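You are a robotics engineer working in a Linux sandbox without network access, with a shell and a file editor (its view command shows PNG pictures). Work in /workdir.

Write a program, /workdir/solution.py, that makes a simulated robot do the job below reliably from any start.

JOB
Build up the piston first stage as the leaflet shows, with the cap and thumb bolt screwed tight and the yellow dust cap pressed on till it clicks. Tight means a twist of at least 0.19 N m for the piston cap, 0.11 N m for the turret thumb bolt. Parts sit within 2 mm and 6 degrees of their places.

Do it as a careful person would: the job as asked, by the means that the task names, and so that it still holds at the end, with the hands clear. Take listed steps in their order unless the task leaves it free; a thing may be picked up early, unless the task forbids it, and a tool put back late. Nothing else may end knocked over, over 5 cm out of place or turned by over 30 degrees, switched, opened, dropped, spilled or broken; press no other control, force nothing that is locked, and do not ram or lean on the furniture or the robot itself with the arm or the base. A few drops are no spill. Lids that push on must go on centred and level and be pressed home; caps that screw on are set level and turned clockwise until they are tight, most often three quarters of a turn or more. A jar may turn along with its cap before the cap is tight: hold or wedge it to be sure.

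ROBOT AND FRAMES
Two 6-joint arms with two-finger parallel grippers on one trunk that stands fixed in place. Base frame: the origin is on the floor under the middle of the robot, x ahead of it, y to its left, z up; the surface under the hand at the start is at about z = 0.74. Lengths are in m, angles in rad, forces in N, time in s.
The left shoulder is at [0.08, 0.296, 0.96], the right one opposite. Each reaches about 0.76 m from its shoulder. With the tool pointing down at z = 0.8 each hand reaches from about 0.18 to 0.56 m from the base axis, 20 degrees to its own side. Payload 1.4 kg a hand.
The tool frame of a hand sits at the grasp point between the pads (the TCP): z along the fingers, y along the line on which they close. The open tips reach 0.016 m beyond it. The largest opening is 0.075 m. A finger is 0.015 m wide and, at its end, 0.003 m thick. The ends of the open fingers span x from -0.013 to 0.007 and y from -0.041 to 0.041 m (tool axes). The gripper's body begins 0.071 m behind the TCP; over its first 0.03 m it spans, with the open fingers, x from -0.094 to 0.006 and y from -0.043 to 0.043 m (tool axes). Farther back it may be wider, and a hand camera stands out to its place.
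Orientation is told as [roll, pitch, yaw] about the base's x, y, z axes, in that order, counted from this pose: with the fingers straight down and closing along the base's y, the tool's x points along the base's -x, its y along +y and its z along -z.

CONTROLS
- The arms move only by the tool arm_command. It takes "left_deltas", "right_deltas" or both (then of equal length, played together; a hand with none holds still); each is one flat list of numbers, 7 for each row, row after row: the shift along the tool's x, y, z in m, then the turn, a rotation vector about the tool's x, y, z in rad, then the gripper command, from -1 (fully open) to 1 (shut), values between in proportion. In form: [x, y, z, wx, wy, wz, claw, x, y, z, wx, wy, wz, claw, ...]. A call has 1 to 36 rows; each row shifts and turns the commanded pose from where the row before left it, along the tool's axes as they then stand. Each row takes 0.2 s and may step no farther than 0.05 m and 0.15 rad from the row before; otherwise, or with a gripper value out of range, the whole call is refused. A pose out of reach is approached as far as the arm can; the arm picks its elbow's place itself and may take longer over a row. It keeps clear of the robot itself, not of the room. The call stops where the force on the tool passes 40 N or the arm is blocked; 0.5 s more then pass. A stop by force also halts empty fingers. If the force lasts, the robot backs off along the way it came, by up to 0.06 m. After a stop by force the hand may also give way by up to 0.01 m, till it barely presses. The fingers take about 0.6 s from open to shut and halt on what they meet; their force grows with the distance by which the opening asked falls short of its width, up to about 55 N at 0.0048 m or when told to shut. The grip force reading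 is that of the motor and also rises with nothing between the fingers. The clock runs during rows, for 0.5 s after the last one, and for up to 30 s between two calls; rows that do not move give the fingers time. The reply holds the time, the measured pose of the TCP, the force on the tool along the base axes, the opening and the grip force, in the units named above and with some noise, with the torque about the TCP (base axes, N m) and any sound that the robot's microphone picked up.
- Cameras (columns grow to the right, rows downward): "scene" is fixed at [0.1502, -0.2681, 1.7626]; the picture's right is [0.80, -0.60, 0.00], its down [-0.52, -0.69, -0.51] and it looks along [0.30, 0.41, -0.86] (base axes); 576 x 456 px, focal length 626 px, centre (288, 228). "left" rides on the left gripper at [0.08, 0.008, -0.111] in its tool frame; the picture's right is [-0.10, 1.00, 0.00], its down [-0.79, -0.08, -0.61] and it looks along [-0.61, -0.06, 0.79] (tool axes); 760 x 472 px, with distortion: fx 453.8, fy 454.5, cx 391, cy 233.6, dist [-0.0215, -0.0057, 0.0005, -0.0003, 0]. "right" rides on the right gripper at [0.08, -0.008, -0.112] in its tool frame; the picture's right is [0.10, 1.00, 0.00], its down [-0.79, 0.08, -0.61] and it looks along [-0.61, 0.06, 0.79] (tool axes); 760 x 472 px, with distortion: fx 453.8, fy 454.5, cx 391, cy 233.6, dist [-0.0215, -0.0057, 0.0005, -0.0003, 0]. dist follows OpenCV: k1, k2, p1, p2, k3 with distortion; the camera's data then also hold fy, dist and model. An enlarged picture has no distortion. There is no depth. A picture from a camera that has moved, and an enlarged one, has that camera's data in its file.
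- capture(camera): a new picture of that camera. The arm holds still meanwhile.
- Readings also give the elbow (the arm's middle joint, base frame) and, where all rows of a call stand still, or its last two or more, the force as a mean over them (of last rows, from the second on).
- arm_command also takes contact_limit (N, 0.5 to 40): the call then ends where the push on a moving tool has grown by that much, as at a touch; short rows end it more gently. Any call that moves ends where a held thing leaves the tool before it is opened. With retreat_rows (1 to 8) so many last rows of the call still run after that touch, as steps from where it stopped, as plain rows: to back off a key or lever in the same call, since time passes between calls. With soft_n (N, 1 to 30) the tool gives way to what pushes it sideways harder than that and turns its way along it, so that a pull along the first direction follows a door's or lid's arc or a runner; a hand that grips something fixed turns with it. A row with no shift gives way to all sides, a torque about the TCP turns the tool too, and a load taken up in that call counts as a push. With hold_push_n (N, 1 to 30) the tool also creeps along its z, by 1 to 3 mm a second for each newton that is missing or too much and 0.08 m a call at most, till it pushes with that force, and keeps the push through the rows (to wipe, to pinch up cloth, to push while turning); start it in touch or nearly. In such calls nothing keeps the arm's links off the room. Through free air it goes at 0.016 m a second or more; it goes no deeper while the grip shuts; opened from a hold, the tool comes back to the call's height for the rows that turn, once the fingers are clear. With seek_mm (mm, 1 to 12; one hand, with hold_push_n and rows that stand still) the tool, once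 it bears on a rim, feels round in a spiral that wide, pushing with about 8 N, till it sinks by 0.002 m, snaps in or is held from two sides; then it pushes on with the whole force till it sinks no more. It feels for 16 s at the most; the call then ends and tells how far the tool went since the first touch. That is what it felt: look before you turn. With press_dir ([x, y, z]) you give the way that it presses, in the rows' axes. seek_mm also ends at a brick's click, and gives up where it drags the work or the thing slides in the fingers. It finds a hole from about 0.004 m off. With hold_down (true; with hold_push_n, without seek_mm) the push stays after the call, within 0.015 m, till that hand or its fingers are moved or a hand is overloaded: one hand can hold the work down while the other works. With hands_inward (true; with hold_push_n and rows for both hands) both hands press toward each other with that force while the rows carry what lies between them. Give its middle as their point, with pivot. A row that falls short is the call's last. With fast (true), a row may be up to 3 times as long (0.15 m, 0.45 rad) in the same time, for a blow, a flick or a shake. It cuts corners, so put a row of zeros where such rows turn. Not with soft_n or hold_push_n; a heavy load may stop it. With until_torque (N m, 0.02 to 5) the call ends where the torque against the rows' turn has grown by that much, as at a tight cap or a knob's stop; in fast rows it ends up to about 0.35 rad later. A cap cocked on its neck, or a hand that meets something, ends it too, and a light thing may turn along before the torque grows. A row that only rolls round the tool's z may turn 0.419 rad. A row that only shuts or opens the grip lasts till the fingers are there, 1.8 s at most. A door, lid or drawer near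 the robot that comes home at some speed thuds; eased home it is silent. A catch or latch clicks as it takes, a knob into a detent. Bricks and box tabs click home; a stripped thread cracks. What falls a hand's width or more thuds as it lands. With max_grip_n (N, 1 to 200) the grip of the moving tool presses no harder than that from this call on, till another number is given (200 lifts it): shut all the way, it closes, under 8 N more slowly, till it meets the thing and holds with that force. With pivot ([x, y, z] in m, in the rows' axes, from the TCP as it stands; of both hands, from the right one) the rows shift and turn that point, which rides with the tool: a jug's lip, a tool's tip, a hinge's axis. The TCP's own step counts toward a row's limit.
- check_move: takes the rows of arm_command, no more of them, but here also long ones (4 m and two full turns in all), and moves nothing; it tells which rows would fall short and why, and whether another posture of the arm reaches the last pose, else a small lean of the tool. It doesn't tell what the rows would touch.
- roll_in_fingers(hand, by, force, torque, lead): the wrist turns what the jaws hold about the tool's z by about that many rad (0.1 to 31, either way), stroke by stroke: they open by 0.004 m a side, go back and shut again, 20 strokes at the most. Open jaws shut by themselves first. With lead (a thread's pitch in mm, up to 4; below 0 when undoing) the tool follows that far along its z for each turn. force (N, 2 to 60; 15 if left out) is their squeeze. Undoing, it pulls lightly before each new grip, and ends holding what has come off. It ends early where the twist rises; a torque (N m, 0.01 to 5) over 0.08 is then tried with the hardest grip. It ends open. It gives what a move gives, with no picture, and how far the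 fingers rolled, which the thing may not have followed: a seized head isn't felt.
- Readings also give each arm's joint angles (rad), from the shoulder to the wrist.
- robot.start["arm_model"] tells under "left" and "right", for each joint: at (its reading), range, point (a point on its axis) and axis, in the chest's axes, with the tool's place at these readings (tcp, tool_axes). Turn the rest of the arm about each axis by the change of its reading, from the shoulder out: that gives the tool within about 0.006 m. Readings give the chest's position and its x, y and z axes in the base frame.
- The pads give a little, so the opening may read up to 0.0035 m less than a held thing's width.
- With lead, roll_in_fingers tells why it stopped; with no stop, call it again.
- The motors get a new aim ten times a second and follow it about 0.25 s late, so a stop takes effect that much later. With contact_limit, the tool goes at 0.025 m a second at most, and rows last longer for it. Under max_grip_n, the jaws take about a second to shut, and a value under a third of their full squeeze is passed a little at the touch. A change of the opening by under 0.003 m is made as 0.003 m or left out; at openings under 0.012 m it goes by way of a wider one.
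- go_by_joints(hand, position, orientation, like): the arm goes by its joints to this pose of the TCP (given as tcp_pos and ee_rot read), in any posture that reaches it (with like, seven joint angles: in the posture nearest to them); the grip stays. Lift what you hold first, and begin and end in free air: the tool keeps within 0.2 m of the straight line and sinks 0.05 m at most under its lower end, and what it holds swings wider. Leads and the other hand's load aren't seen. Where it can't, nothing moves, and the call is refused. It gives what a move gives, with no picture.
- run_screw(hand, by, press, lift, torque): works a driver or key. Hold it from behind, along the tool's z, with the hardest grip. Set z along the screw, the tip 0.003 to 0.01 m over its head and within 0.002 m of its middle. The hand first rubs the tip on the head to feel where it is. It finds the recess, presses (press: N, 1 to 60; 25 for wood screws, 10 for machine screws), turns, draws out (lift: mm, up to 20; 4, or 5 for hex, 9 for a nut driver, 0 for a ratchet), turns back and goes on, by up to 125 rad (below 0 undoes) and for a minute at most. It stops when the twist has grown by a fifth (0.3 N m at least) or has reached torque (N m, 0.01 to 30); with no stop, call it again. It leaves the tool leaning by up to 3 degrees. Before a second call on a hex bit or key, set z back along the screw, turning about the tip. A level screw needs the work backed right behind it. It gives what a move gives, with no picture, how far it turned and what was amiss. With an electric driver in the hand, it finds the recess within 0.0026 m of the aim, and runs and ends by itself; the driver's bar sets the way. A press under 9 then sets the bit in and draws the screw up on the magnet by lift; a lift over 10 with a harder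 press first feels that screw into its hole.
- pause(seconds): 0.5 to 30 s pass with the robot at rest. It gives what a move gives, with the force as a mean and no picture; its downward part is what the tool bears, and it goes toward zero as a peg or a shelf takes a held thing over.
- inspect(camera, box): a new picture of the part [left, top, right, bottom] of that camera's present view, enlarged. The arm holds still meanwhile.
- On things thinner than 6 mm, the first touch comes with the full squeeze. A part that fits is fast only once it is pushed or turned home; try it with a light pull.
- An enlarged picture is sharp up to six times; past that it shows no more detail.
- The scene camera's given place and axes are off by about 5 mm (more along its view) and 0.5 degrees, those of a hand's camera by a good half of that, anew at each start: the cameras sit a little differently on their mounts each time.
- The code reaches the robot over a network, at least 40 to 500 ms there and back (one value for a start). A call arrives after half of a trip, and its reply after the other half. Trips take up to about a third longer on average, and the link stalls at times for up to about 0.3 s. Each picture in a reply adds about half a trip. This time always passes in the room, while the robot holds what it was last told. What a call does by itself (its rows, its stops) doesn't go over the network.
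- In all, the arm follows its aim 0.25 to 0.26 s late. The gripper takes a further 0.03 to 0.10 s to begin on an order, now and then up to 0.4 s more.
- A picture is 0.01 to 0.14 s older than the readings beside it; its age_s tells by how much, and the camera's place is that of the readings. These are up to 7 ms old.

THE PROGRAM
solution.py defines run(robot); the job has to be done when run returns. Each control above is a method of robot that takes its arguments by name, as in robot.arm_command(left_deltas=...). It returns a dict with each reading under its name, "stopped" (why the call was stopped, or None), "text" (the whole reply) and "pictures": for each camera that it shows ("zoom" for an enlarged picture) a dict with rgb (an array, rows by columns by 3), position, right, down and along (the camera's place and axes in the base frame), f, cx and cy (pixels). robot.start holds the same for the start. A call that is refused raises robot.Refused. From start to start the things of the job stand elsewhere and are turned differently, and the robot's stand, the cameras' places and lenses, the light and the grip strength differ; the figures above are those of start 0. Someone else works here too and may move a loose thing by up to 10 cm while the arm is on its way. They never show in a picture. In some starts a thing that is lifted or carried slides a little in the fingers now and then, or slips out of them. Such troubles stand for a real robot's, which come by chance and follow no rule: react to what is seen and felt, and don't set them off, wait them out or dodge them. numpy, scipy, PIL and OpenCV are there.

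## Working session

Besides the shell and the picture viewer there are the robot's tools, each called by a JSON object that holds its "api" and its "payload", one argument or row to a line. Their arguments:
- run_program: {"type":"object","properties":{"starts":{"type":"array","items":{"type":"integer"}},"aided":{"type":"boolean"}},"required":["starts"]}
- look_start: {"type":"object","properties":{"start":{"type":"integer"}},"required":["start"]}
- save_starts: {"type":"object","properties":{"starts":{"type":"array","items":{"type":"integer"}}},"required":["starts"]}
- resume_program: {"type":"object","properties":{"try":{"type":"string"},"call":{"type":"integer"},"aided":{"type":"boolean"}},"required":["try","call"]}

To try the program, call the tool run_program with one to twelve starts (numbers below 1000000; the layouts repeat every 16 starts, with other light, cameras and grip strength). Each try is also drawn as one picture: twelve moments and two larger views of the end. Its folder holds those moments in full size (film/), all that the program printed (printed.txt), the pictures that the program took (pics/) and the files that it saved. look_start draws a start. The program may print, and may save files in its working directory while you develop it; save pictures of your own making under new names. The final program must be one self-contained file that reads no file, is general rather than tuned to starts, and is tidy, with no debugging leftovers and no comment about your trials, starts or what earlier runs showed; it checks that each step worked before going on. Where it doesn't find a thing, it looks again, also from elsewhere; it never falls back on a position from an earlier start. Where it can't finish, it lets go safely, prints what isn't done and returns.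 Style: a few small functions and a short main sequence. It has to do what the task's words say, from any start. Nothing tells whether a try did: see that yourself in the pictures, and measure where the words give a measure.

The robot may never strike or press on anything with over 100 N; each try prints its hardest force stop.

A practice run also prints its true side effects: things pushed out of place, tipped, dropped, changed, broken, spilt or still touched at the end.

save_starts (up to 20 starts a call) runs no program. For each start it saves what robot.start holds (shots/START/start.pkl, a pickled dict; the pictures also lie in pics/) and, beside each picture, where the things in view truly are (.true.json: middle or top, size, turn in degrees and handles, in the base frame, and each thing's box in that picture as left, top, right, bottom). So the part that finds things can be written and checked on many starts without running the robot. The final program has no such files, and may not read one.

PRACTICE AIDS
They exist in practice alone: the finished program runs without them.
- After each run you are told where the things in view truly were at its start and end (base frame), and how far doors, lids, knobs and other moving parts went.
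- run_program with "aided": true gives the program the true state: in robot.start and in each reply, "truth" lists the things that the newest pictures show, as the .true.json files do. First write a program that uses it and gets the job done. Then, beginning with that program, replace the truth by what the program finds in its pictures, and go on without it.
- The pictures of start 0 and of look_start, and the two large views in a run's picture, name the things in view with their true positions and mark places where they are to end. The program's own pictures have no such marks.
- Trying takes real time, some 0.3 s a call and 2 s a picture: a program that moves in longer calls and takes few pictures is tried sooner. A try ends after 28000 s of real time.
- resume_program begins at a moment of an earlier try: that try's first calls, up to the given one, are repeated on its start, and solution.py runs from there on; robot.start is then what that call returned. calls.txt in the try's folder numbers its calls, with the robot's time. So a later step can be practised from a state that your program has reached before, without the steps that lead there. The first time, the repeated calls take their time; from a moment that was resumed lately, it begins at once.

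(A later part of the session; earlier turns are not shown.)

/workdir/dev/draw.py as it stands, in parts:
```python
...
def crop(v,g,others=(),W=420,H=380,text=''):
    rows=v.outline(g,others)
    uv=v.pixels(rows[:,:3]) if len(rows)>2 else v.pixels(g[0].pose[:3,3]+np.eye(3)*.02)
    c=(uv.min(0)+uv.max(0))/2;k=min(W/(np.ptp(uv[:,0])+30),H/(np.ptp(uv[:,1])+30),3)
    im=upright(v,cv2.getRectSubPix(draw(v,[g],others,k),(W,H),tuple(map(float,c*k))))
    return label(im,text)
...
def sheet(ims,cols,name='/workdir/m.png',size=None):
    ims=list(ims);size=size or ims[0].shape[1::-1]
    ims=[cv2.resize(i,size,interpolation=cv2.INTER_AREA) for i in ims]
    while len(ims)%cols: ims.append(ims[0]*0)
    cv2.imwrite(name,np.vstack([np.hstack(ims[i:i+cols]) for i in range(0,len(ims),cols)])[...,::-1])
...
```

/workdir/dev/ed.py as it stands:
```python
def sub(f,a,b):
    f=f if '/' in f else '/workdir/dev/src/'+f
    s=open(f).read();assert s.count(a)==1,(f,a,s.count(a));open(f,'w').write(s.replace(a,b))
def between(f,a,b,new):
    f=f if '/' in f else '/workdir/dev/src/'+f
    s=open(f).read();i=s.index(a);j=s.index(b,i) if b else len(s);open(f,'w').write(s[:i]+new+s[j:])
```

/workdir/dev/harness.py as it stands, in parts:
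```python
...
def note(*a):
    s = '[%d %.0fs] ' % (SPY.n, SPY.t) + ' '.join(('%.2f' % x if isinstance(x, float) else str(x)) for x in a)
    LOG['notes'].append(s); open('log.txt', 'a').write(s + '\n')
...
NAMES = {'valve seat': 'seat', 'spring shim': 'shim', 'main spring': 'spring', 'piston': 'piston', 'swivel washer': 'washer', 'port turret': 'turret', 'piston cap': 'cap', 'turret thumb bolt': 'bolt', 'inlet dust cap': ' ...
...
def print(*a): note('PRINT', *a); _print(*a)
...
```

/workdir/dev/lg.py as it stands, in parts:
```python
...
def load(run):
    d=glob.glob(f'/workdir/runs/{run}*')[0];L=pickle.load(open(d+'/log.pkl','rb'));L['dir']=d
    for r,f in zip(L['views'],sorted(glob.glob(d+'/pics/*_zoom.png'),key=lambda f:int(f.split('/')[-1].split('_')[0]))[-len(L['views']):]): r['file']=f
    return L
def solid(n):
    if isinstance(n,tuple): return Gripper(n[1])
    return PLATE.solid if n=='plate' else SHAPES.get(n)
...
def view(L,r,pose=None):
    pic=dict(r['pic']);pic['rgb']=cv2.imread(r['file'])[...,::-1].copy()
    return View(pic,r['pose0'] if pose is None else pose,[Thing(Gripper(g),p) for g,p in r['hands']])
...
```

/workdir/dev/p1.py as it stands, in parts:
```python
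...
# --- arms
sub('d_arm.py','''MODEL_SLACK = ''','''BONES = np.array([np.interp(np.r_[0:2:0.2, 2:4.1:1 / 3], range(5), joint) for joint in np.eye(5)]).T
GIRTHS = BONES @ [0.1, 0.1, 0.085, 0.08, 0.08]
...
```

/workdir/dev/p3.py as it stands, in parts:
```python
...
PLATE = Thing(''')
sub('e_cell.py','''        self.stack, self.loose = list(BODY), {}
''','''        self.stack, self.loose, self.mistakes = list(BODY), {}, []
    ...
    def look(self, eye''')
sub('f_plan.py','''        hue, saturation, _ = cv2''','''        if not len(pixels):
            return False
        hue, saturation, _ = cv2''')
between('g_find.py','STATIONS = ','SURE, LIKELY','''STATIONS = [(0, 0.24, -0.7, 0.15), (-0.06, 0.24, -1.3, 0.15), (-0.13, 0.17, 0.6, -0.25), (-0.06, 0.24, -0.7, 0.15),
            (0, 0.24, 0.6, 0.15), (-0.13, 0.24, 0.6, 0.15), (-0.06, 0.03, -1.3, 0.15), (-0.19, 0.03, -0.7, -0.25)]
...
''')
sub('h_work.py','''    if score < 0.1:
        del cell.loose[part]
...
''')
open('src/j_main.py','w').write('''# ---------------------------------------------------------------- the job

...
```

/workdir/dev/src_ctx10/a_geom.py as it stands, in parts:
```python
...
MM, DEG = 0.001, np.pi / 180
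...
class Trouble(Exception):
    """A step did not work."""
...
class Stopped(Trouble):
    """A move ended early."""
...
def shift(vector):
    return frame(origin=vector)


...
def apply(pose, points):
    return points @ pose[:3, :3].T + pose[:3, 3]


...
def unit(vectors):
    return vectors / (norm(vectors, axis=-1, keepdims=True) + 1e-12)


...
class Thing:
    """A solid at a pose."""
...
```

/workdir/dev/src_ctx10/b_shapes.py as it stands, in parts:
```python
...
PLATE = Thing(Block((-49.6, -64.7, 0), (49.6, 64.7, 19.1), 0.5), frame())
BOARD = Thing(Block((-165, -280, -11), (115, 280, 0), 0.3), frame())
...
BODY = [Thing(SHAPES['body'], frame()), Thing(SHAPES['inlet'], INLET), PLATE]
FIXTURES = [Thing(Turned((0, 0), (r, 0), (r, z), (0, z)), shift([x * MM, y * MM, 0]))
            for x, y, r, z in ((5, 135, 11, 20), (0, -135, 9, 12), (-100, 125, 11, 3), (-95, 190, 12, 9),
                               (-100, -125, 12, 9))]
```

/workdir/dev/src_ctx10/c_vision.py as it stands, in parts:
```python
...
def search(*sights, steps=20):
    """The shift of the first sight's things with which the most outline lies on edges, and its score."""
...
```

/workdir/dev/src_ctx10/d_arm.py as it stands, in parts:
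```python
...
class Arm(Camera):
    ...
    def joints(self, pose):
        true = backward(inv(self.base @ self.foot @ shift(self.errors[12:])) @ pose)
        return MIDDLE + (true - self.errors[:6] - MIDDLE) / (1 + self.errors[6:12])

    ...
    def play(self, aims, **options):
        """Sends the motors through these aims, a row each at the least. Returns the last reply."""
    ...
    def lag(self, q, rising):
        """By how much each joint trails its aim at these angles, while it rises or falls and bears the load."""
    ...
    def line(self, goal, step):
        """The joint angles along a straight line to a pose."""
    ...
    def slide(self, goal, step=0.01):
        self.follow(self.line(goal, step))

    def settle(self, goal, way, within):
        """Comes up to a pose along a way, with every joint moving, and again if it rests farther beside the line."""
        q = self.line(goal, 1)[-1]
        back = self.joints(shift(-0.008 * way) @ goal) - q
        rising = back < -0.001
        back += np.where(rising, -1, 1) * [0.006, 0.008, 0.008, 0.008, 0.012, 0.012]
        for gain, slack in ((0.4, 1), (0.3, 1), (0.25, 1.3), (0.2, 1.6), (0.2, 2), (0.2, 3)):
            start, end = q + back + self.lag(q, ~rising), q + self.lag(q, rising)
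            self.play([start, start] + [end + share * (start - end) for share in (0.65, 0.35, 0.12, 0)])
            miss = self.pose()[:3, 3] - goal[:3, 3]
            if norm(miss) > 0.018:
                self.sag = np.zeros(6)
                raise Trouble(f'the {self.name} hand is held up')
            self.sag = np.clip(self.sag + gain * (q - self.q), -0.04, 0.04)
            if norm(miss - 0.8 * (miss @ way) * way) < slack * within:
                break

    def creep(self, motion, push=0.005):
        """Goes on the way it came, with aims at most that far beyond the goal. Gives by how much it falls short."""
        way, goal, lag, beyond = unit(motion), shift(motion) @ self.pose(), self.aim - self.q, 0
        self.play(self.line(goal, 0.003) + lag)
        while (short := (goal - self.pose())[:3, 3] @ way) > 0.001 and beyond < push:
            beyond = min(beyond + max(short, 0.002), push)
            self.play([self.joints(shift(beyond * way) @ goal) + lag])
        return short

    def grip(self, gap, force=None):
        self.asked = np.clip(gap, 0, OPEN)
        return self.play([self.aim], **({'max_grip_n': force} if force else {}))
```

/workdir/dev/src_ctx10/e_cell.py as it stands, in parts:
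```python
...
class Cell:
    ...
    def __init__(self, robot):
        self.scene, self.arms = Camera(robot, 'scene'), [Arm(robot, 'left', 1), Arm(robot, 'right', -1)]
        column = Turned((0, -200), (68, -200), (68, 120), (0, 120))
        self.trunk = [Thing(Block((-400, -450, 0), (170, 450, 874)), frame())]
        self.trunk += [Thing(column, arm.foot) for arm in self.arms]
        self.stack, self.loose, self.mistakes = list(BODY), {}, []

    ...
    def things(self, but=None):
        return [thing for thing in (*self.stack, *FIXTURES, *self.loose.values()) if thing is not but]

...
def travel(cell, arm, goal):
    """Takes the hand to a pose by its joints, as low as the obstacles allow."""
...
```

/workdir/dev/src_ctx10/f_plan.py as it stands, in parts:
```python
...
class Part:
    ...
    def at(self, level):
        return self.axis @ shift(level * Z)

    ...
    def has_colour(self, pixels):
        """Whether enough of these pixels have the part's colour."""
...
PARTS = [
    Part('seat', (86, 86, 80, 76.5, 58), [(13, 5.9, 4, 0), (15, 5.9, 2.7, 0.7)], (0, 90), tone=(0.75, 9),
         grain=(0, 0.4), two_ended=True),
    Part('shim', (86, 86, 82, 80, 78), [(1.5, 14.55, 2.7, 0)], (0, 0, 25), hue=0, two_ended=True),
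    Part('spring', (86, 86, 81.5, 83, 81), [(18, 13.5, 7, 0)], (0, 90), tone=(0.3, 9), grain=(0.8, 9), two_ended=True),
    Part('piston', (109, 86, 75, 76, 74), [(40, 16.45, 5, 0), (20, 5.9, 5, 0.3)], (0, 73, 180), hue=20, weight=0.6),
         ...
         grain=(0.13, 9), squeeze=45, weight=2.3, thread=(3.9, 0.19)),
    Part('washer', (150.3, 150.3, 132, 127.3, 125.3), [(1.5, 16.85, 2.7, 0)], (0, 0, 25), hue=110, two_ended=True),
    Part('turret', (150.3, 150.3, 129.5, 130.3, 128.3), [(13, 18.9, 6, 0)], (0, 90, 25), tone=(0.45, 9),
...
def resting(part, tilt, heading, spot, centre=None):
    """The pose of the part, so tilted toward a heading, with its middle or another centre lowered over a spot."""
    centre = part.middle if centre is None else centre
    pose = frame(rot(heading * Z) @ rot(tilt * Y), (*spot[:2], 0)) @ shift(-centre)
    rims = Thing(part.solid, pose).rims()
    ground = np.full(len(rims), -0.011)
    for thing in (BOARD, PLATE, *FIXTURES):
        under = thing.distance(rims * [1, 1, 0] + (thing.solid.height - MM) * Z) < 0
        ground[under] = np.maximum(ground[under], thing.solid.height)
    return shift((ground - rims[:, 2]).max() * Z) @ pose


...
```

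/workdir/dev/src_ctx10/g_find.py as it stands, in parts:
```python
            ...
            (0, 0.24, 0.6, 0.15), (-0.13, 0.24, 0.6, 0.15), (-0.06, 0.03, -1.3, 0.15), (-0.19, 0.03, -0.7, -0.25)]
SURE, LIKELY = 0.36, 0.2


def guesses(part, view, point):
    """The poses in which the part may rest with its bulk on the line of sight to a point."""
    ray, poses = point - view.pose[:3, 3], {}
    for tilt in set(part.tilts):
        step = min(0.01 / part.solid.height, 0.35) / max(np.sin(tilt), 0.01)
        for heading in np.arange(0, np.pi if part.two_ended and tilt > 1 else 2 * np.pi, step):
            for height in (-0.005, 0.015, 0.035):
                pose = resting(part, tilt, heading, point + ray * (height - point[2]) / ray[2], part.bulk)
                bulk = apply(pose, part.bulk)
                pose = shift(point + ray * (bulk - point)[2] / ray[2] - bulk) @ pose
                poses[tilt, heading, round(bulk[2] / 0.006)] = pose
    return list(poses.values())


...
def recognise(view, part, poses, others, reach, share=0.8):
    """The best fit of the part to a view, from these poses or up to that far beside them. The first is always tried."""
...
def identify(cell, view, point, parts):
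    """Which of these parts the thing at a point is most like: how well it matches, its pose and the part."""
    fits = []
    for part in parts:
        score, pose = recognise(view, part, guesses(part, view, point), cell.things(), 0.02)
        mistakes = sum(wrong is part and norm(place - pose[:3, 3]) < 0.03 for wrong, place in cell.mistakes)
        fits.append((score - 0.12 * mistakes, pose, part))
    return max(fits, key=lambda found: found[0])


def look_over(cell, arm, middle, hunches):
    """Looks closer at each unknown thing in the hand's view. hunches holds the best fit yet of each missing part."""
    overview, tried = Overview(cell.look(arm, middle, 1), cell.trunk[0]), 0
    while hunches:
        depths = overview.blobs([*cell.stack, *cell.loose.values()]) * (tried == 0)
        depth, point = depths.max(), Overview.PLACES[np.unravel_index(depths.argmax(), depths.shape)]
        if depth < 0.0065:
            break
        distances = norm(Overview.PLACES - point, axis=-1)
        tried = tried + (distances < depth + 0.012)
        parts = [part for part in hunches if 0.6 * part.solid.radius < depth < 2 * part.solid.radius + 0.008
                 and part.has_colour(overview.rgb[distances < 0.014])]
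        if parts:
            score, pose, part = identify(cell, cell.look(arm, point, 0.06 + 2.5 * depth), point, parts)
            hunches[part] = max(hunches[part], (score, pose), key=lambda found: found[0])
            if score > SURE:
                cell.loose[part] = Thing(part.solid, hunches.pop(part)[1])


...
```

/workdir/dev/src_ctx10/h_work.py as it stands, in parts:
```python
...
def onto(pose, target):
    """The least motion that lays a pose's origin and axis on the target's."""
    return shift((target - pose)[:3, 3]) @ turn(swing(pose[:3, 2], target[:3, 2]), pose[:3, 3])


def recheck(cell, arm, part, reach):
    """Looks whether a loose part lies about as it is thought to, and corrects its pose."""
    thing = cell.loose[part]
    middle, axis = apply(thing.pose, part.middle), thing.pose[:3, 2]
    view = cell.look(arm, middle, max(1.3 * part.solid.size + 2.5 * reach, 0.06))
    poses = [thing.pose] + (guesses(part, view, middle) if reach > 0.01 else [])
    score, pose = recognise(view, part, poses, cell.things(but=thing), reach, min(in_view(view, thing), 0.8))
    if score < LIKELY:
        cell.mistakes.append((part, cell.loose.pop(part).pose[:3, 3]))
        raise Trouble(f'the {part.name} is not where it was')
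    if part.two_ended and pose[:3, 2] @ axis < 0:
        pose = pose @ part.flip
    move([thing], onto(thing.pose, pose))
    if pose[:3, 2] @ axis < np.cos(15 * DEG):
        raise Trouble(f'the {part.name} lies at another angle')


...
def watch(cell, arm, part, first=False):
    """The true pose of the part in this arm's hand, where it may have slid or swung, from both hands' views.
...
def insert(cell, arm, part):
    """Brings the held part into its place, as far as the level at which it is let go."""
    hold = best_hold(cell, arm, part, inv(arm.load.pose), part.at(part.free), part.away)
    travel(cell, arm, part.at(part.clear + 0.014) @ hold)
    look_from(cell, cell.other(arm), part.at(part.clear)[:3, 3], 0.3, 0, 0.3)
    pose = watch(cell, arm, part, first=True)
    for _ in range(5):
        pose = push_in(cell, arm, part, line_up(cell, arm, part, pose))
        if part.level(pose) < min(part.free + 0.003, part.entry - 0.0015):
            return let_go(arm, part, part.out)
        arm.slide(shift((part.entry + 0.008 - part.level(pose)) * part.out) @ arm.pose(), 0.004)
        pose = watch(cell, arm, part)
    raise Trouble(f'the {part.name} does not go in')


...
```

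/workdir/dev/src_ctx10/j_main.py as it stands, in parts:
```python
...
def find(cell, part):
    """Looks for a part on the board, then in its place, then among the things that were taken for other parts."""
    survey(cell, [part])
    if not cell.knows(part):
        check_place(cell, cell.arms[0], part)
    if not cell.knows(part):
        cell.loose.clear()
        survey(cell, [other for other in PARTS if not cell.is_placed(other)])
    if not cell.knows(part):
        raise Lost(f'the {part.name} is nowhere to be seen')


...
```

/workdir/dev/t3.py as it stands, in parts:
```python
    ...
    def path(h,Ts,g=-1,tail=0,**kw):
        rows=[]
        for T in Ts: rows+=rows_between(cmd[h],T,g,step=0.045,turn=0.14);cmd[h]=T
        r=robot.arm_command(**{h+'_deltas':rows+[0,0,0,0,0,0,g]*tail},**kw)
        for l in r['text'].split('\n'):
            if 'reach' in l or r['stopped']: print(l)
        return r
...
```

View /workdir/m.png

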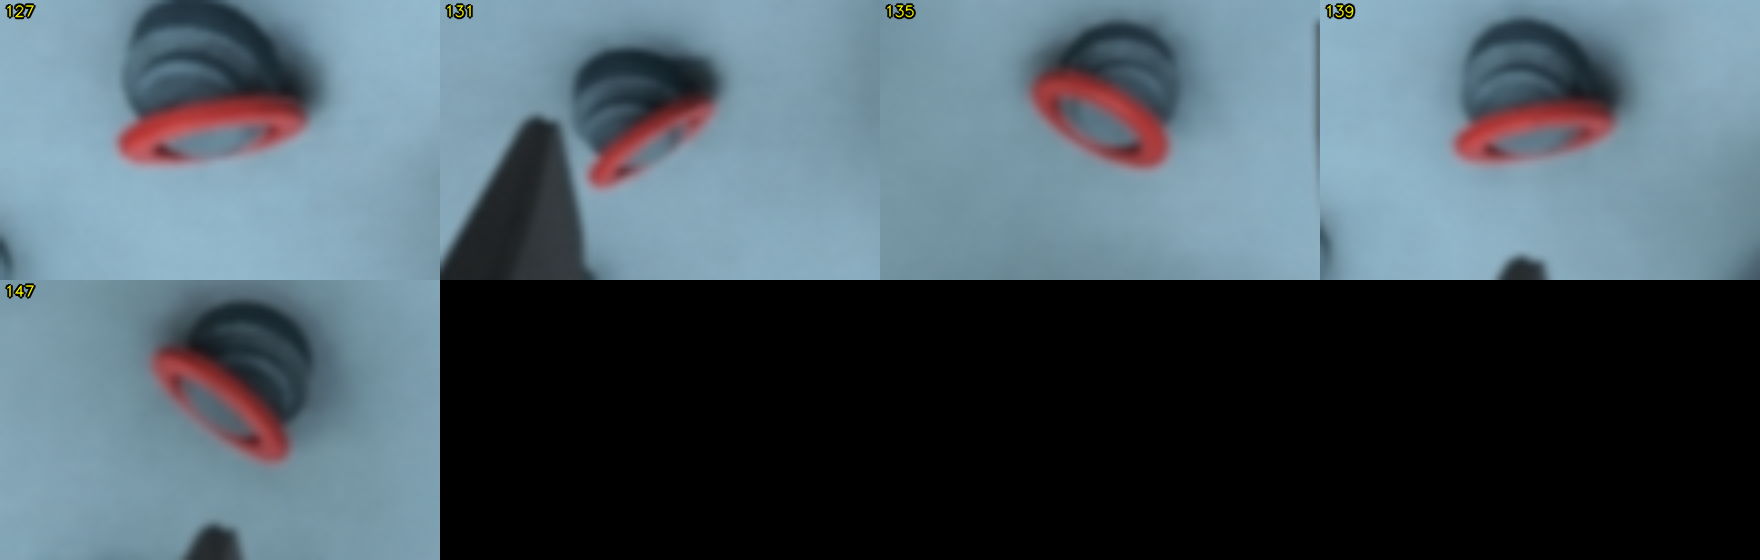

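```bash
cd /workdir; cat > /tmp/ed2.py <<'E'
import sys;sys.path.insert(0,'/workdir/dev')
from ed import *
between('d_arm.py','''        q = self.line(goal, 1)[-1]
''','''    def creep(''','''        q, sag = self.line(goal, 1)[-1], self.sag
        back = self.joints(shift(-0.009 * way) @ goal) - q
        rising = back < -0.001
        back = np.where(rising, -1, 1) * np.hypot(back, [0.005, 0.008, 0.008, 0.008, 0.01, 0.01])
        for gain, slack in ((0.4, 1), (0.3, 1), (0.25, 1.3), (0.2, 1.6), (0.2, 2), (0.2, 3)):
            start, end = q + back + self.lag(q, q + back > self.q), q + self.lag(q, rising)
            self.play([start, start] + [end + share * back for share in (0.7, 0.38, 0.13, 0)])
            miss = self.pose()[:3, 3] - goal[:3, 3]
            if norm(miss) > 0.011:
                self.sag = sag / 2
                raise Trouble(f'the {self.name} hand is held up')
            self.sag = np.clip(self.sag + gain * (q - self.q), -0.02, 0.02)
            if norm(miss - 0.8 * (miss @ way) * way) < slack * within:
                break

''')
sub('h_work.py','''    pose = watch(cell, arm, part, first=True)
''','''    pose = watch(cell, arm, part, first=True)
    if part.clear > part.entry:
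        arm.settle(onto(pose, part.at(part.clear + 0.004)) @ arm.pose(), -part.out, 0.0015)
        pose = watch(cell, arm, part)
''')
sub('f_plan.py',"[(1.5, 14.55, 2.7, 0)], (0, 0, 25)","[(1.5, 14.55, 2.7, 0)], (0, 0, 22, 44)")
sub('f_plan.py',"[(1.5, 16.85, 2.7, 0)], (0, 0, 25), hue=110, two_ended=True)","[(1.5, 16.85, 2.7, 0)], (0, 0, 20, 39), hue=110,\n         two_ended=True)")
sub('g_find.py',"""        parts = [part for part in hunches if 0.6 * part.solid.radius < depth < 2 * part.solid.radius + 0.008
                 and part.has_colour(overview.rgb[distances < 0.014])]
""","""        parts = [part for part in hunches if part.has_colour(overview.rgb[distances < 0.014])
                 and 0.6 * min(part.solid.radius, part.solid.height) < depth < 2 * part.solid.radius + 0.008]
""")
E
python3 /tmp/ed2.py; cat > dev/t64.py <<'E'
# tilted rings: replay of the close views after the forced drops
from lg import *
import re
PART={p.name:p for p in PARTS}
PED=dict(shim=np.array([-.095,.19]),washer=np.array([-.1,-.125]))
def truth(L,name):
    t=[t for c in L['calls'] for t in c['reply'].get('truth',[]) or [] if NAMES.get(t['name'])==name][-1]
    c=np.array(t['centre'])-L['B'];h=unit(c[:2]-PED[name]);a=t['tilt']*DEG
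    return c,np.array([*(h*np.sin(a)),np.cos(a)])
def go(a):
    s,name=a;L=load(f'022_start{s}');n0=int([l for l in L['notes'] if 'FORCED DROP '+name in l][0][1:].split()[0]);c,ax=truth(L,name);p=PART[name];out=[]
    for r in L['views']:
        if r['n']>n0 and not r.get('station') and norm((r['point']-c)[:2])<0.03 and len(out)<9:
            v=view(L,r);t=time.time();others=[*BODY,*FIXTURES]
            sc,pose=recognise(v,p,guesses(p,v,r['point']),others,0.02);m=apply(pose,p.middle)
            out.append(dict(s=s,n=r['n'],sc=sc,err=(m-c)*1000,ang=np.arccos(abs(pose[:3,2]@ax))/DEG,dist=norm(v.pose[:3,3]-c),t=time.time()-t,view=np.arccos(abs(unit(v.pose[:3,3]-c)@ax))/DEG,
                 im=crop(v,[Thing(p.solid,pose)],W=200,H=140,text='%d:%d %.2f'%(s,r['n'],sc))))
    return out
if __name__=='__main__':
    from multiprocessing import Pool
    ims=[]
    for o in Pool(2).imap(go,[(82,'shim'),(84,'shim'),(94,'shim'),(81,'washer'),(83,'washer'),(93,'washer'),(95,'washer')]):
        print(o[0]['s'],'sc',np.array([d['sc'] for d in o]),'\n   ang',np.round([d['ang'] for d in o]),'err',np.round([norm(d['err']) for d in o]),'view',np.round([d['view'] for d in o]),'near',[d['n'] for d in o if d['dist']<.21],'t %.1f'%o[0]['t']);ims+=[d['im'] for d in o]
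    sheet(ims,9)
E
grep -n "def crop" -A8 dev/sv.py dev/draw.py | head -14
```

```text
dev/draw.py:12:def crop(v,g,others=(),W=420,H=380,text=''):
dev/draw.py-13-    rows=v.outline(g,others)
dev/draw.py-14-    uv=v.pixels(rows[:,:3]) if len(rows)>2 else v.pixels(g[0].pose[:3,3]+np.eye(3)*.02)
dev/draw.py-15-    c=(uv.min(0)+uv.max(0))/2;k=min(W/(np.ptp(uv[:,0])+30),H/(np.ptp(uv[:,1])+30),3)
dev/draw.py-16-    im=upright(v,cv2.getRectSubPix(draw(v,[g],others,k),(W,H),tuple(map(float,c*k))))
dev/draw.py-17-    return label(im,text)
dev/draw.py-18-def label(im,text):
dev/draw.py-19-    for c,t in(((0,0,0),3),((255,255,0),1)): cv2.putText(im,text,(4,16),0,.5,c,t,cv2.LINE_AA)
dev/draw.py-20-    return im
```

```bash
cd /workdir; python3 dev/t64.py
```

```text
82 sc [0.52 0.51 0.51 0.55 0.51 0.54 0.57 0.51] 
   ang [2. 1. 2. 2. 1. 2. 2. 1.] err [5. 3. 1. 4. 4. 0. 3. 4.] view [52. 14. 69. 52. 14. 79. 52. 14.] near [146] t 1.4
84 sc [0.54 0.52 0.49 0.45 0.33 0.52 0.52 0.47] 
   ang [1. 1. 1. 1. 1. 1. 0. 1.] err [3. 2. 3. 1. 6. 2. 5. 6.] view [71. 71. 69. 77. 36. 71. 71. 71.] near [] t 1.5
94 sc [0.41 0.39 0.49 0.39 0.45 0.45 0.56 0.41 0.4 ] 
   ang [3. 3. 1. 3. 2. 2. 1. 3. 1.] err [5. 4. 3. 3. 4. 2. 5. 4. 5.] view [24. 15. 64. 26. 61. 26. 54. 24. 15.] near [231, 236] t 1.4
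81 sc [0.21 0.04 0.5  0.45 0.4  0.44 0.44 0.51 0.54] 
   ang [2. 5. 1. 1. 2. 1. 0. 0. 1.] err [ 9.  5. 11.  8.  9.  6.  1.  7.  2.] view [66. 67. 59. 56. 56. 40. 32. 50. 59.] near [519] t 1.2
83 sc [0.35 0.36 0.37 0.54 0.38 0.53 0.54 0.21 0.34] 
   ang [1. 4. 4. 2. 2. 2. 0. 4. 7.] err [3. 4. 4. 5. 4. 3. 3. 7. 3.] view [ 5.  8.  8. 45. 13. 45. 25. 89.  5.] near [555] t 1.1
93 sc [0.45 0.41 0.53 0.51 0.42 0.54 0.45 0.43 0.52] 
   ang [3. 4. 2. 2. 1. 3. 3. 2. 2.] err [6. 7. 9. 7. 2. 5. 7. 9. 9.] view [27. 24. 49. 53. 18. 54. 28. 24. 49.] near [418] t 1.4
95 sc [0.46 0.53 0.02 0.53 0.55 0.53 0.25 0.46 0.52] 
   ang [ 2.  3. 39.  3.  2.  2.  4.  2.  3.] err [ 2.  4. 15.  4.  3.  2.  8.  3.  3.] view [74. 66. 68. 69. 48. 38. 67. 74. 66.] near [421] t 1.6
```

View /workdir/m.png

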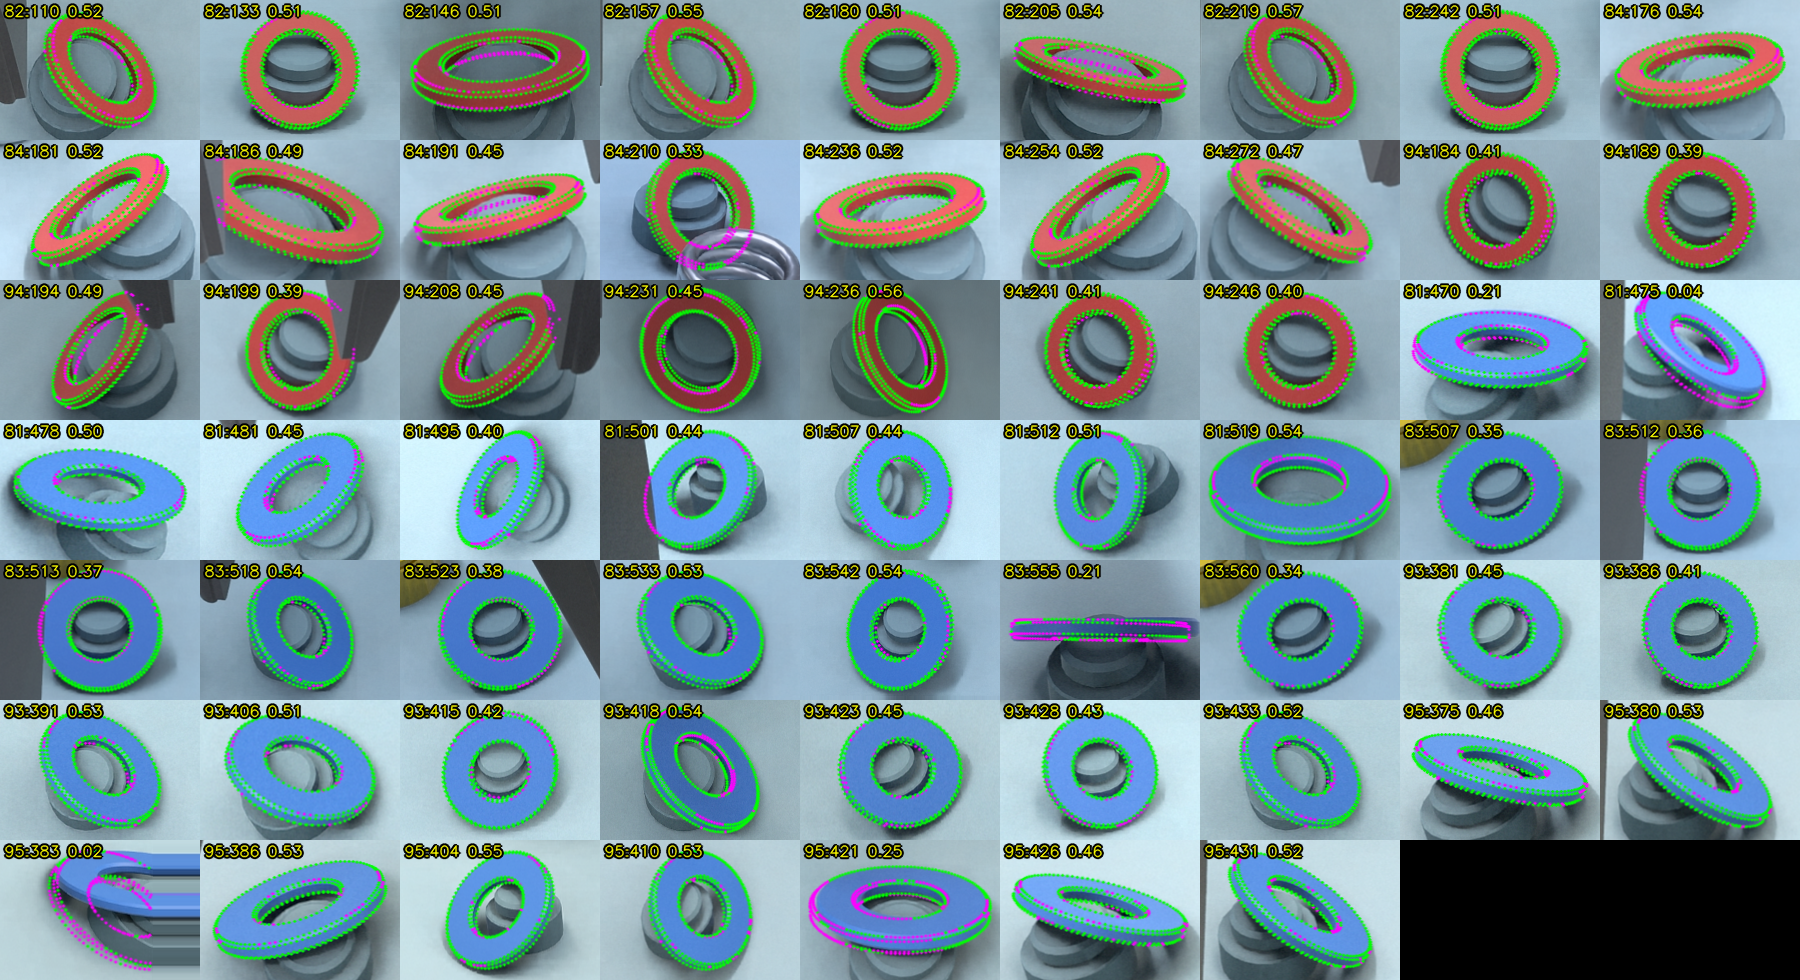

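```bash
cd /workdir; cat > /tmp/ed3.py <<'E'
import sys;sys.path.insert(0,'/workdir/dev')
from ed import *
sub('f_plan.py',"    for thing in (BOARD, PLATE, *FIXTURES):\n","    for thing in [BOARD, PLATE] + (FIXTURES if np.sin(tilt) < 0.1 else []):\n")
E
python3 /tmp/ed3.py; python3 dev/t64.py; for a in "85 washer" "87 shim" "89 washer" "91 shim"; do set -- $a; echo == $a; awk "/FORCED DROP $2/,/CHECKPOINT $2/" runs/022_start$1/log.txt | grep "recognise\|pick\|watch\|plan" | cut -c1-150 | head -6; done
```

```text
82 sc [0.55 0.51 0.51 0.56 0.52 0.54 0.56 0.51] 
   ang [2. 1. 2. 2. 1. 2. 2. 1.] err [4. 3. 1. 4. 4. 0. 3. 4.] view [52. 14. 69. 52. 14. 79. 52. 14.] near [146] t 1.2
84 sc [0.54 0.52 0.5  0.45 0.3  0.52 0.52 0.51] 
   ang [1. 1. 1. 1. 1. 1. 0. 1.] err [3. 2. 2. 2. 4. 2. 5. 4.] view [71. 71. 69. 77. 36. 71. 71. 71.] near [] t 1.1
94 sc [0.41 0.39 0.49 0.39 0.45 0.45 0.56 0.41 0.4 ] 
   ang [3. 3. 1. 3. 2. 2. 1. 3. 1.] err [5. 4. 3. 3. 4. 2. 5. 4. 5.] view [24. 15. 64. 26. 61. 26. 54. 24. 15.] near [231, 236] t 0.9
81 sc [0.44 0.04 0.5  0.48 0.42 0.44 0.44 0.51 0.54] 
   ang [1. 5. 1. 1. 1. 1. 0. 0. 1.] err [ 7.  5. 11.  4.  5.  6.  1.  7.  2.] view [66. 67. 59. 56. 56. 40. 32. 50. 59.] near [519] t 0.9
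83 sc [0.35 0.35 0.37 0.54 0.37 0.53 0.54 0.21 0.34] 
   ang [7. 2. 3. 2. 2. 2. 0. 4. 7.] err [3. 4. 3. 4. 4. 3. 3. 7. 3.] view [ 5.  8.  8. 45. 13. 45. 25. 89.  5.] near [555] t 0.8
93 sc [0.45 0.41 0.53 0.51 0.41 0.54 0.44 0.43 0.52] 
   ang [3. 4. 2. 2. 0. 3. 3. 2. 2.] err [6. 7. 9. 7. 2. 5. 6. 9. 9.] view [27. 24. 49. 53. 18. 54. 28. 24. 49.] near [418] t 1.1
95 sc [0.46 0.52 0.02 0.53 0.55 0.53 0.13 0.46 0.52] 
   ang [ 2.  2. 39.  3.  2.  2.  6.  2.  3.] err [ 2.  5. 15.  4.  3.  2.  2.  3.  3.] view [74. 66. 68. 69. 48. 38. 67. 74. 66.] near [421] t 1.1
== 85 washer
[382 628s]   recognise washer 0.50 [ -84. -158.    2.] [0. 0. 1.] err [-2.3  0.1  1.1]
[382 628s] plan washer left lean -7 w 34 cost 5.58 None
[387 639s]   recognise washer 0.58 [ -81. -157.    5.] [0.   0.01 1.  ] err [1.2 0.9 4.1]
[389 642s]   recognise washer 0.50 [ -83. -158.    5.] [0.   0.01 1.  ] err [-0.7 -0.5  4. ]
[394 651s] pick gap 32.90 of 33.70
[398 659s] watch xyz [  2.44  -0.98 162.73] tilt [ 0.1  -0.43] load [ 1.62  0.03 14.93] -0 sc [0.57 0.58] err [-0.6  0.   0.2]
== 87 shim
[115 191s]   recognise shim 0.67 [-67. 203.   2.] [0. 0. 1.] err [-3.5  0.3  1.3]
[115 191s] plan shim left lean 15 w 29 cost 5.83 None
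[118 197s]   recognise shim 0.62 [-69. 203.  -0.] [-0. -0.  1.] err [-5.6 -0.4 -1.4]
[120 200s]   recognise shim 0.60 [-68. 202.  -1.] [ 0. -0.  1.] err [-5.4 -0.5 -1.7]
[124 206s] pick gap 27.00 of 29.10
[128 217s] watch xyz [-0.22  0.52 96.63] tilt [-0.32 -0.14] load [-0.9  -0.05 16.79] 13 sc [0.37 0.52] err [-0.2  0.5  0.1]
== 89 washer
[384 616s]   recognise washer 0.55 [ -85. -157.    2.] [0. 0. 1.] err [-3.5 -0.9  0.8]
[384 616s] plan washer left lean -30 w 34 cost 7.15 None
[389 628s]   recognise washer 0.58 [ -81. -155.    4.] [-0.  0.  1.] err [0.7 1.2 3. ]
[391 631s]   recognise washer 0.53 [ -83. -156.    3.] [0.   0.01 1.  ] err [-1.   0.1  2.3]
[396 639s] pick gap 31.80 of 33.70
[400 646s] watch xyz [  1.92  -1.9  158.56] tilt [ 0.64 -0.43] load [ 2.26 -0.02 17.88] -27 sc [0.38 0.64] err [-0.1  0.1  0.1]
== 91 shim
[134 206s]   recognise shim 0.53 [-99. 191.  12.] [0. 0. 1.] err [-3.6  0.8  1.5]
[134 206s] plan shim right lean -38 w 29 cost 0.59 None
[139 216s]   recognise shim 0.46 [-93. 190.  12.] [-0. -0.  1.] err [2.3 0.5 2. ]
[142 221s]   recognise shim 0.39 [-91. 188.  11.] [-0.   -0.01  1.  ] err [ 4.3 -1.7  0.7]
[146 228s] pick gap 27.90 of 29.10
[150 235s] watch xyz [-0.88  0.06 99.57] tilt [0.11 0.28] load [ 3.35  0.04 14.29] -33 sc [0.63 0.62] err [0.1 0.1 0.1]
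```

```bash
cd /workdir; awk -F'[][ ]' '$2>=25 && $2<=100' runs/022_start94/log.txt | grep "seat\|plan\|PRINT" | grep -v station| cut -c1-150 | awk '!/recognise seat -|recognise seat 0.0/' ; grep -c station runs/022_start94/log.txt; grep station runs/022_start94/log.txt | sed -n '3p;6p;12p' | cut -c1-120; echo; awk -F'[][ ]' '$2>=436 && $2<=462' runs/022_start87/log.txt | cut -c1-150; grep "station" runs/022_start83/log.txt | sed -n '3p;6p;10p' | cut -c1-120
```

```text
[36 49s]   recognise seat 0.52 [-151.  113.   14.] [ 0. -0.  1.] err [-2.9  9.6  5.8]
[88 189s] plan seat right lean -0 w 12 cost 0.18 None
[91 198s]   recognise seat 0.12 [-158.  129.    9.] [1.   0.08 0.01] err [-30.2 -59.8   1.4]
[91 198s] PRINT trying again: the seat is not where it was
[96 208s]   recognise seat 0.44 [-130.  199.    7.] [0. 0. 1.] err [-4.4  0.1 -1. ]
[96 208s] plan seat left lean 7 w 12 cost 0.54 None
[99 213s]   recognise seat 0.64 [-131.  200.   10.] [ 0. -0.  1.] err [-5.   1.1  1.7]
66
[42 76s] station left [-0.06  0.24  0.  ] ['cap']
[53 104s] station right [-0.13 -0.17  0.  ] ['cap']
[69 142s] station right [-0.13 -0.24  0.  ] ['cap']

[437 714s] watch xyz [  0.34  -0.31 128.96] tilt [ 0.15 -0.03] load [ 5.98 -0.06 19.45] -11 sc [0.56] err [-0.6 -0.3 -0. ]
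[440 718s] seen_at_place turret left 128.19 sc 0.52 true [  1.   0. 128.]
[440 718s] CHECKPOINT turret
[440 718s] plan bolt right lean -15 w 25 cost 0.17 None
[445 729s]   recognise bolt -0.40 [ -41. -238.   18.] [-0. -0.  1.] err [-42.3   2.7   5.6]
[445 729s] PRINT trying again: the bolt is not where it was
[446 734s] station left [0.   0.24 0.  ] ['bolt']
[448 738s] station right [ 0.   -0.24  0.  ] ['bolt']
[450 738s]   recognise bolt 0.41 [  28. -250.   16.] [ 0. -0. -1.] err [-4.8  1.5  4.1]
[450 738s] survey missing []
[450 738s] plan bolt right lean 128 w 25 cost 3.63 (array([ -55.  , -222.5 ,   12.55]), array([0., 1., 0.]))
[455 751s]   recognise bolt 0.40 [  26. -253.   12.] [ 0. -0. -1.] err [-6.6 -1.2 -0. ]
[456 754s]   settle 1 [-0.41 -0.22  0.96] sag [-0. -0. -7. -2.  2. -2.]
[457 754s]   recognise bolt 0.29 [  25. -255.   11.] [-0.   -0.01 -1.  ] err [-7.7 -2.5 -1.2]
[459 757s]   creep [  0.01  -0.01 -16.11] went [  3.77  -1.48 -13.79]
[461 760s] pick gap 24.50 of 25.10
[45 85s] station left [-0.06  0.24  0.  ] ['spring', 'cap']
[53 99s] station right [-0.13 -0.17  0.  ] ['spring', 'cap']
[70 128s] station right [ 0.   -0.24  0.  ] ['spring', 'cap']
```

```bash
cd /workdir; cat > dev/t65.py <<'E'
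# true and false recognitions of a run (aided)
import sys,glob,re,collections,numpy as np
np.set_printoptions(precision=2,suppress=True,linewidth=200)
T=collections.defaultdict(list);F=collections.defaultdict(list)
for run in sys.argv[1:]:
  for d in sorted(glob.glob(f'/workdir/runs/{run}*')):
    best={};setup=True
    for l in open(d+'/log.txt'):
        if 'CHECKPOINT setup' in l: break
        m=re.search(r'\[(\d+) .*recognise (\w+) (\S+) .*err \[(.*)\]',l)
        if not m: continue
        e=np.array([float(x) for x in m[4].split()]);sc=float(m[3])
        if np.linalg.norm(e[:2])<16: best.setdefault(m[2],[]).append(sc)
        elif sc>.15: F[m[2]].append((sc,d[-2:],m[1]))
    for k,v in best.items(): T[k].append((max(v),d[-2:],len(v)))
for k in T: print(k,len(T[k]),'lowest true',sorted(T[k])[:4],'highest false',sorted(F[k])[::-1][:3])
E
python3 dev/t65.py 021 022; grep "recognise cap" runs/022_start94/log.txt | head -8 | cut -c1-110
```

```text
cap 24 lowest true [(0.31, '94', 4), (0.37, '78', 4), (0.38, '93', 1), (0.39, '70', 5)] highest false [(0.16, '67', '34')]
turret 24 lowest true [(0.36, '81', 1), (0.4, '94', 1), (0.41, '68', 2), (0.41, '84', 2)] highest false [(0.34, '95', '32'), (0.33, '70', '32'), (0.26, '95', '36')]
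shim 24 lowest true [(0.53, '68', 1), (0.53, '93', 1), (0.54, '80', 1), (0.55, '66', 1)] highest false []
bolt 24 lowest true [(0.4, '64', 1), (0.43, '80', 3), (0.48, '81', 1), (0.49, '65', 1)] highest false [(0.22, '85', '35'), (0.21, '77', '35'), (0.19, '70', '57')]
piston 24 lowest true [(0.43, '95', 1), (0.51, '66', 1), (0.52, '82', 1), (0.57, '72', 1)] highest false []
spring 24 lowest true [(0.37, '70', 2), (0.44, '89', 1), (0.46, '76', 1), (0.47, '83', 6)] highest false []
seat 24 lowest true [(0.41, '64', 1), (0.41, '80', 1), (0.45, '87', 1), (0.47, '77', 1)] highest false [(0.18, '77', '36')]
washer 24 lowest true [(0.42, '81', 1), (0.43, '67', 1), (0.5, '80', 1), (0.51, '64', 1)] highest false []
dust 24 lowest true [(0.46, '78', 1), (0.47, '84', 1), (0.5, '94', 1), (0.51, '91', 1)] highest false [(0.21, '84', '37')]
[31 49s]   recognise cap 0.30 [ 73. 111.  17.] [-0.81 -0.59  0.  ] err [-5. -3. -4.]
[32 49s]   recognise cap 0.04 [-26. 116.  27.] [ 0.43 -0.9   0.05] err [-103.8    2.4    5.7]
[34 49s]   recognise cap 0.05 [ 89. 187.  26.] [-0.8 -0.6 -0. ] err [10.5 72.8  4.7]
[35 49s]   recognise cap 0.03 [-159.   39.   26.] [-0.41 -0.91  0.01] err [-236.8  -74.5    4.7]
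[44 76s]   recognise cap 0.25 [ 73. 112.  18.] [-0.83 -0.56  0.04] err [-5.  -1.5 -2.6]
[45 76s]   recognise cap 0.24 [ 73. 112.  18.] [-0.83 -0.56  0.04] err [-4.8 -1.7 -2.5]
[46 76s]   recognise cap -0.04 [122. 227.  21.] [0.02 1.   0.02] err [ 44.3 113.2  -0.5]
[51 92s]   recognise cap 0.31 [ 75. 114.  20.] [-0.82 -0.58  0.01] err [-2.9  0.2 -0.6]
```

```bash
cd /workdir; cat > /tmp/ed4.py <<'E'
import sys;sys.path.insert(0,'/workdir/dev')
from ed import *
sub('g_find.py','''def guesses(part, view, point):
    """The poses in which the part may rest with its bulk on the line of sight to a point."""
    ray, poses = point - view.pose[:3, 3], {}
    for tilt in set(part.tilts):
''','''def guesses(cell, part, view, point):
    """The poses in which the part may rest with its bulk on the line of sight to a point."""
    ray, poses = point - view.pose[:3, 3], {}
    for tilt in {*part.tilts, *(ODD_TILTS if part in cell.elusive else [])}:
''')
sub('g_find.py','SURE, LIKELY = 0.36, 0.2\n','SURE, LIKELY = 0.36, 0.2\nODD_TILTS = np.arange(11, 175, 12) * DEG\n')
sub('g_find.py','guesses(part, view, point), cell.things()','guesses(cell, part, view, point), cell.things()')
sub('h_work.py','guesses(part, view, middle)','guesses(cell, part, view, middle)')
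sub('e_cell.py','self.stack, self.loose, self.mistakes = list(BODY), {}, []','self.stack, self.loose, self.mistakes, self.elusive = list(BODY), {}, [], set()')
sub('j_main.py','''"""Looks for a part on the board, then in its place, then among the things that were taken for other parts."""''','''"""Looks for a part on the board, then in its place, then at any tilt and among the things taken for others."""''')
sub('j_main.py','''        cell.loose.clear()
''','''        cell.elusive.add(part)
        cell.loose.clear()
''')
sub('/workdir/dev/t64.py','guesses(p,v,','guesses(CELL,p,v,')
sub('/workdir/dev/t64.py',"PED=dict(","class CELL: elusive=set(PARTS if len(sys.argv)>1 else [])\nPED=dict(")
E
python3 /tmp/ed4.py; python3 dev/t64.py 1 | cut -c1-150; cat > dev/e10.py <<'E'
START = int(os.getcwd().split('start')[-1])
DROPS = {96: dict(shim=5, washer=0, piston='p'), 97: dict(shim=0, washer=5, dust='p'), 98: dict(shim=5, washer=0, spring='p'), 99: dict(shim=0, washer='p', dust=5),
         100: dict(shim='p', washer=5, turret=0), 101: dict(shim=0, washer=0, seat='p'), 102: dict(shim=5, washer=5, bolt='p'), 104: dict(shim=0, washer=5, turret='p'),
         105: dict(shim=5, washer=0, piston=0), 106: dict(shim=0, washer=0, bolt=0), 108: dict(shim=5, washer=5, spring=0), 110: dict(shim=0, washer=5, dust=0)}.get(START, {})
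_pick = pick
def pick(cell, part, transfer):
    _pick(cell, part, transfer)
    if part.name in DROPS:
        arm, h = transfer.arm, DROPS.pop(part.name)
        with suppress(NoWay):
            if h == 'p':
                at = apply(arm.pose() @ arm.load.pose, part.middle)
                travel(cell, arm, shift(0.062 * unit(at * [1, 1, 0]) + 0.13 * Z - at) @ arm.pose())
            elif h: arm.slide(shift(h * 0.01 * Z) @ arm.pose())
        arm.grip(part.gap); arm.grip(0, part.squeeze); note('FORCED DROP', part.name, h)
        raise Stopped('forced drop')
E
(sed 's/1650/2300/' dev/e9.py; cat dev/e10.py) > dev/e10c.py; dev/build.sh dev/e10c.py; python3 dev/mock.py 0 2 2>&1 | cut -c1-330
```

```text
82 sc [0.6  0.58 0.51 0.62 0.57 0.54 0.66 0.57] 
   ang [2. 3. 2. 2. 5. 2. 2. 4.] err [4. 5. 1. 4. 9. 0. 3. 8.] view [52. 14. 69. 52. 14. 79. 52. 14.] near [146] t 3.0
84 sc [0.54 0.52 0.5  0.45 0.35 0.52 0.53 0.5 ] 
   ang [1. 1. 1. 1. 1. 1. 1. 1.] err [2. 2. 2. 2. 7. 2. 2. 4.] view [71. 71. 69. 77. 36. 71. 71. 71.] near [] t 3.0
94 sc [0.29 0.39 0.51 0.39 0.45 0.45 0.56 0.41 0.4 ] 
   ang [44.  3.  2.  3.  2.  2.  1.  3.  2.] err [5. 4. 2. 3. 4. 2. 5. 4. 4.] view [24. 15. 64. 26. 61. 26. 54. 24. 15.] near [231, 236] t 2.2
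81 sc [0.19 0.41 0.5  0.48 0.42 0.44 0.43 0.51 0.54] 
   ang [49.  0.  1.  1.  1.  1.  0.  0.  1.] err [ 6.  4. 11.  4.  5.  6.  1.  7.  2.] view [66. 67. 59. 56. 56. 40. 32. 50. 59.] near [519] t 2.4
83 sc [0.49 0.4  0.43 0.57 0.47 0.53 0.61 0.21 0.49] 
   ang [10.  4.  2.  2. 15.  2.  2.  4. 10.] err [4. 3. 3. 4. 4. 3. 4. 7. 4.] view [ 5.  8.  8. 45. 13. 45. 25. 89.  5.] near [555] t 2.1
93 sc [0.51 0.49 0.56 0.55 0.52 0.58 0.5  0.47 0.54] 
   ang [5. 6. 2. 2. 2. 3. 5. 5. 2.] err [6. 8. 8. 7. 3. 4. 6. 8. 8.] view [27. 24. 49. 53. 18. 54. 28. 24. 49.] near [418] t 2.6
95 sc [0.45 0.52 0.02 0.53 0.55 0.53 0.13 0.46 0.52] 
   ang [ 2.  2. 39.  3.  2.  2.  6.  2.  3.] err [ 4.  5. 15.  4.  3.  2.  2.  4.  3.] view [74. 66. 68. 69. 48. 38. 67. 74. 66.] near [421] t 2.7
1762 solution.py
0 715s cap:l-90/1.7> sea:l-38/1.0 shi:l-23/0.5 spr:l-30/0.3 pis:l-30/0.2 cap:l-60/0.5 [l lean 38 stroke 105] was:l-30/0.5 tur:l-30/0.4 bol:l-38/0.4 [l lean 45 stroke 105] dus:r-52/2.1
2 730s sea:l-23/0.4 shi:l-23/0.4 spr:r-15/0.1 pis:l128/3.6> pis:l-75/0.6 cap:l-75/0.6 [r lean 15 stroke 165] was:r-15/0.3 tur:r-15/0.3 bol:r-23/0.2 [r lean 23 stroke 105] dus:r-52/2.8> dus:r75/0.6
```

```bash
cd /workdir; rm -rf dev/src_ctx10; cp -r dev/src dev/src_ctx10
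```

```text
(no output)
```

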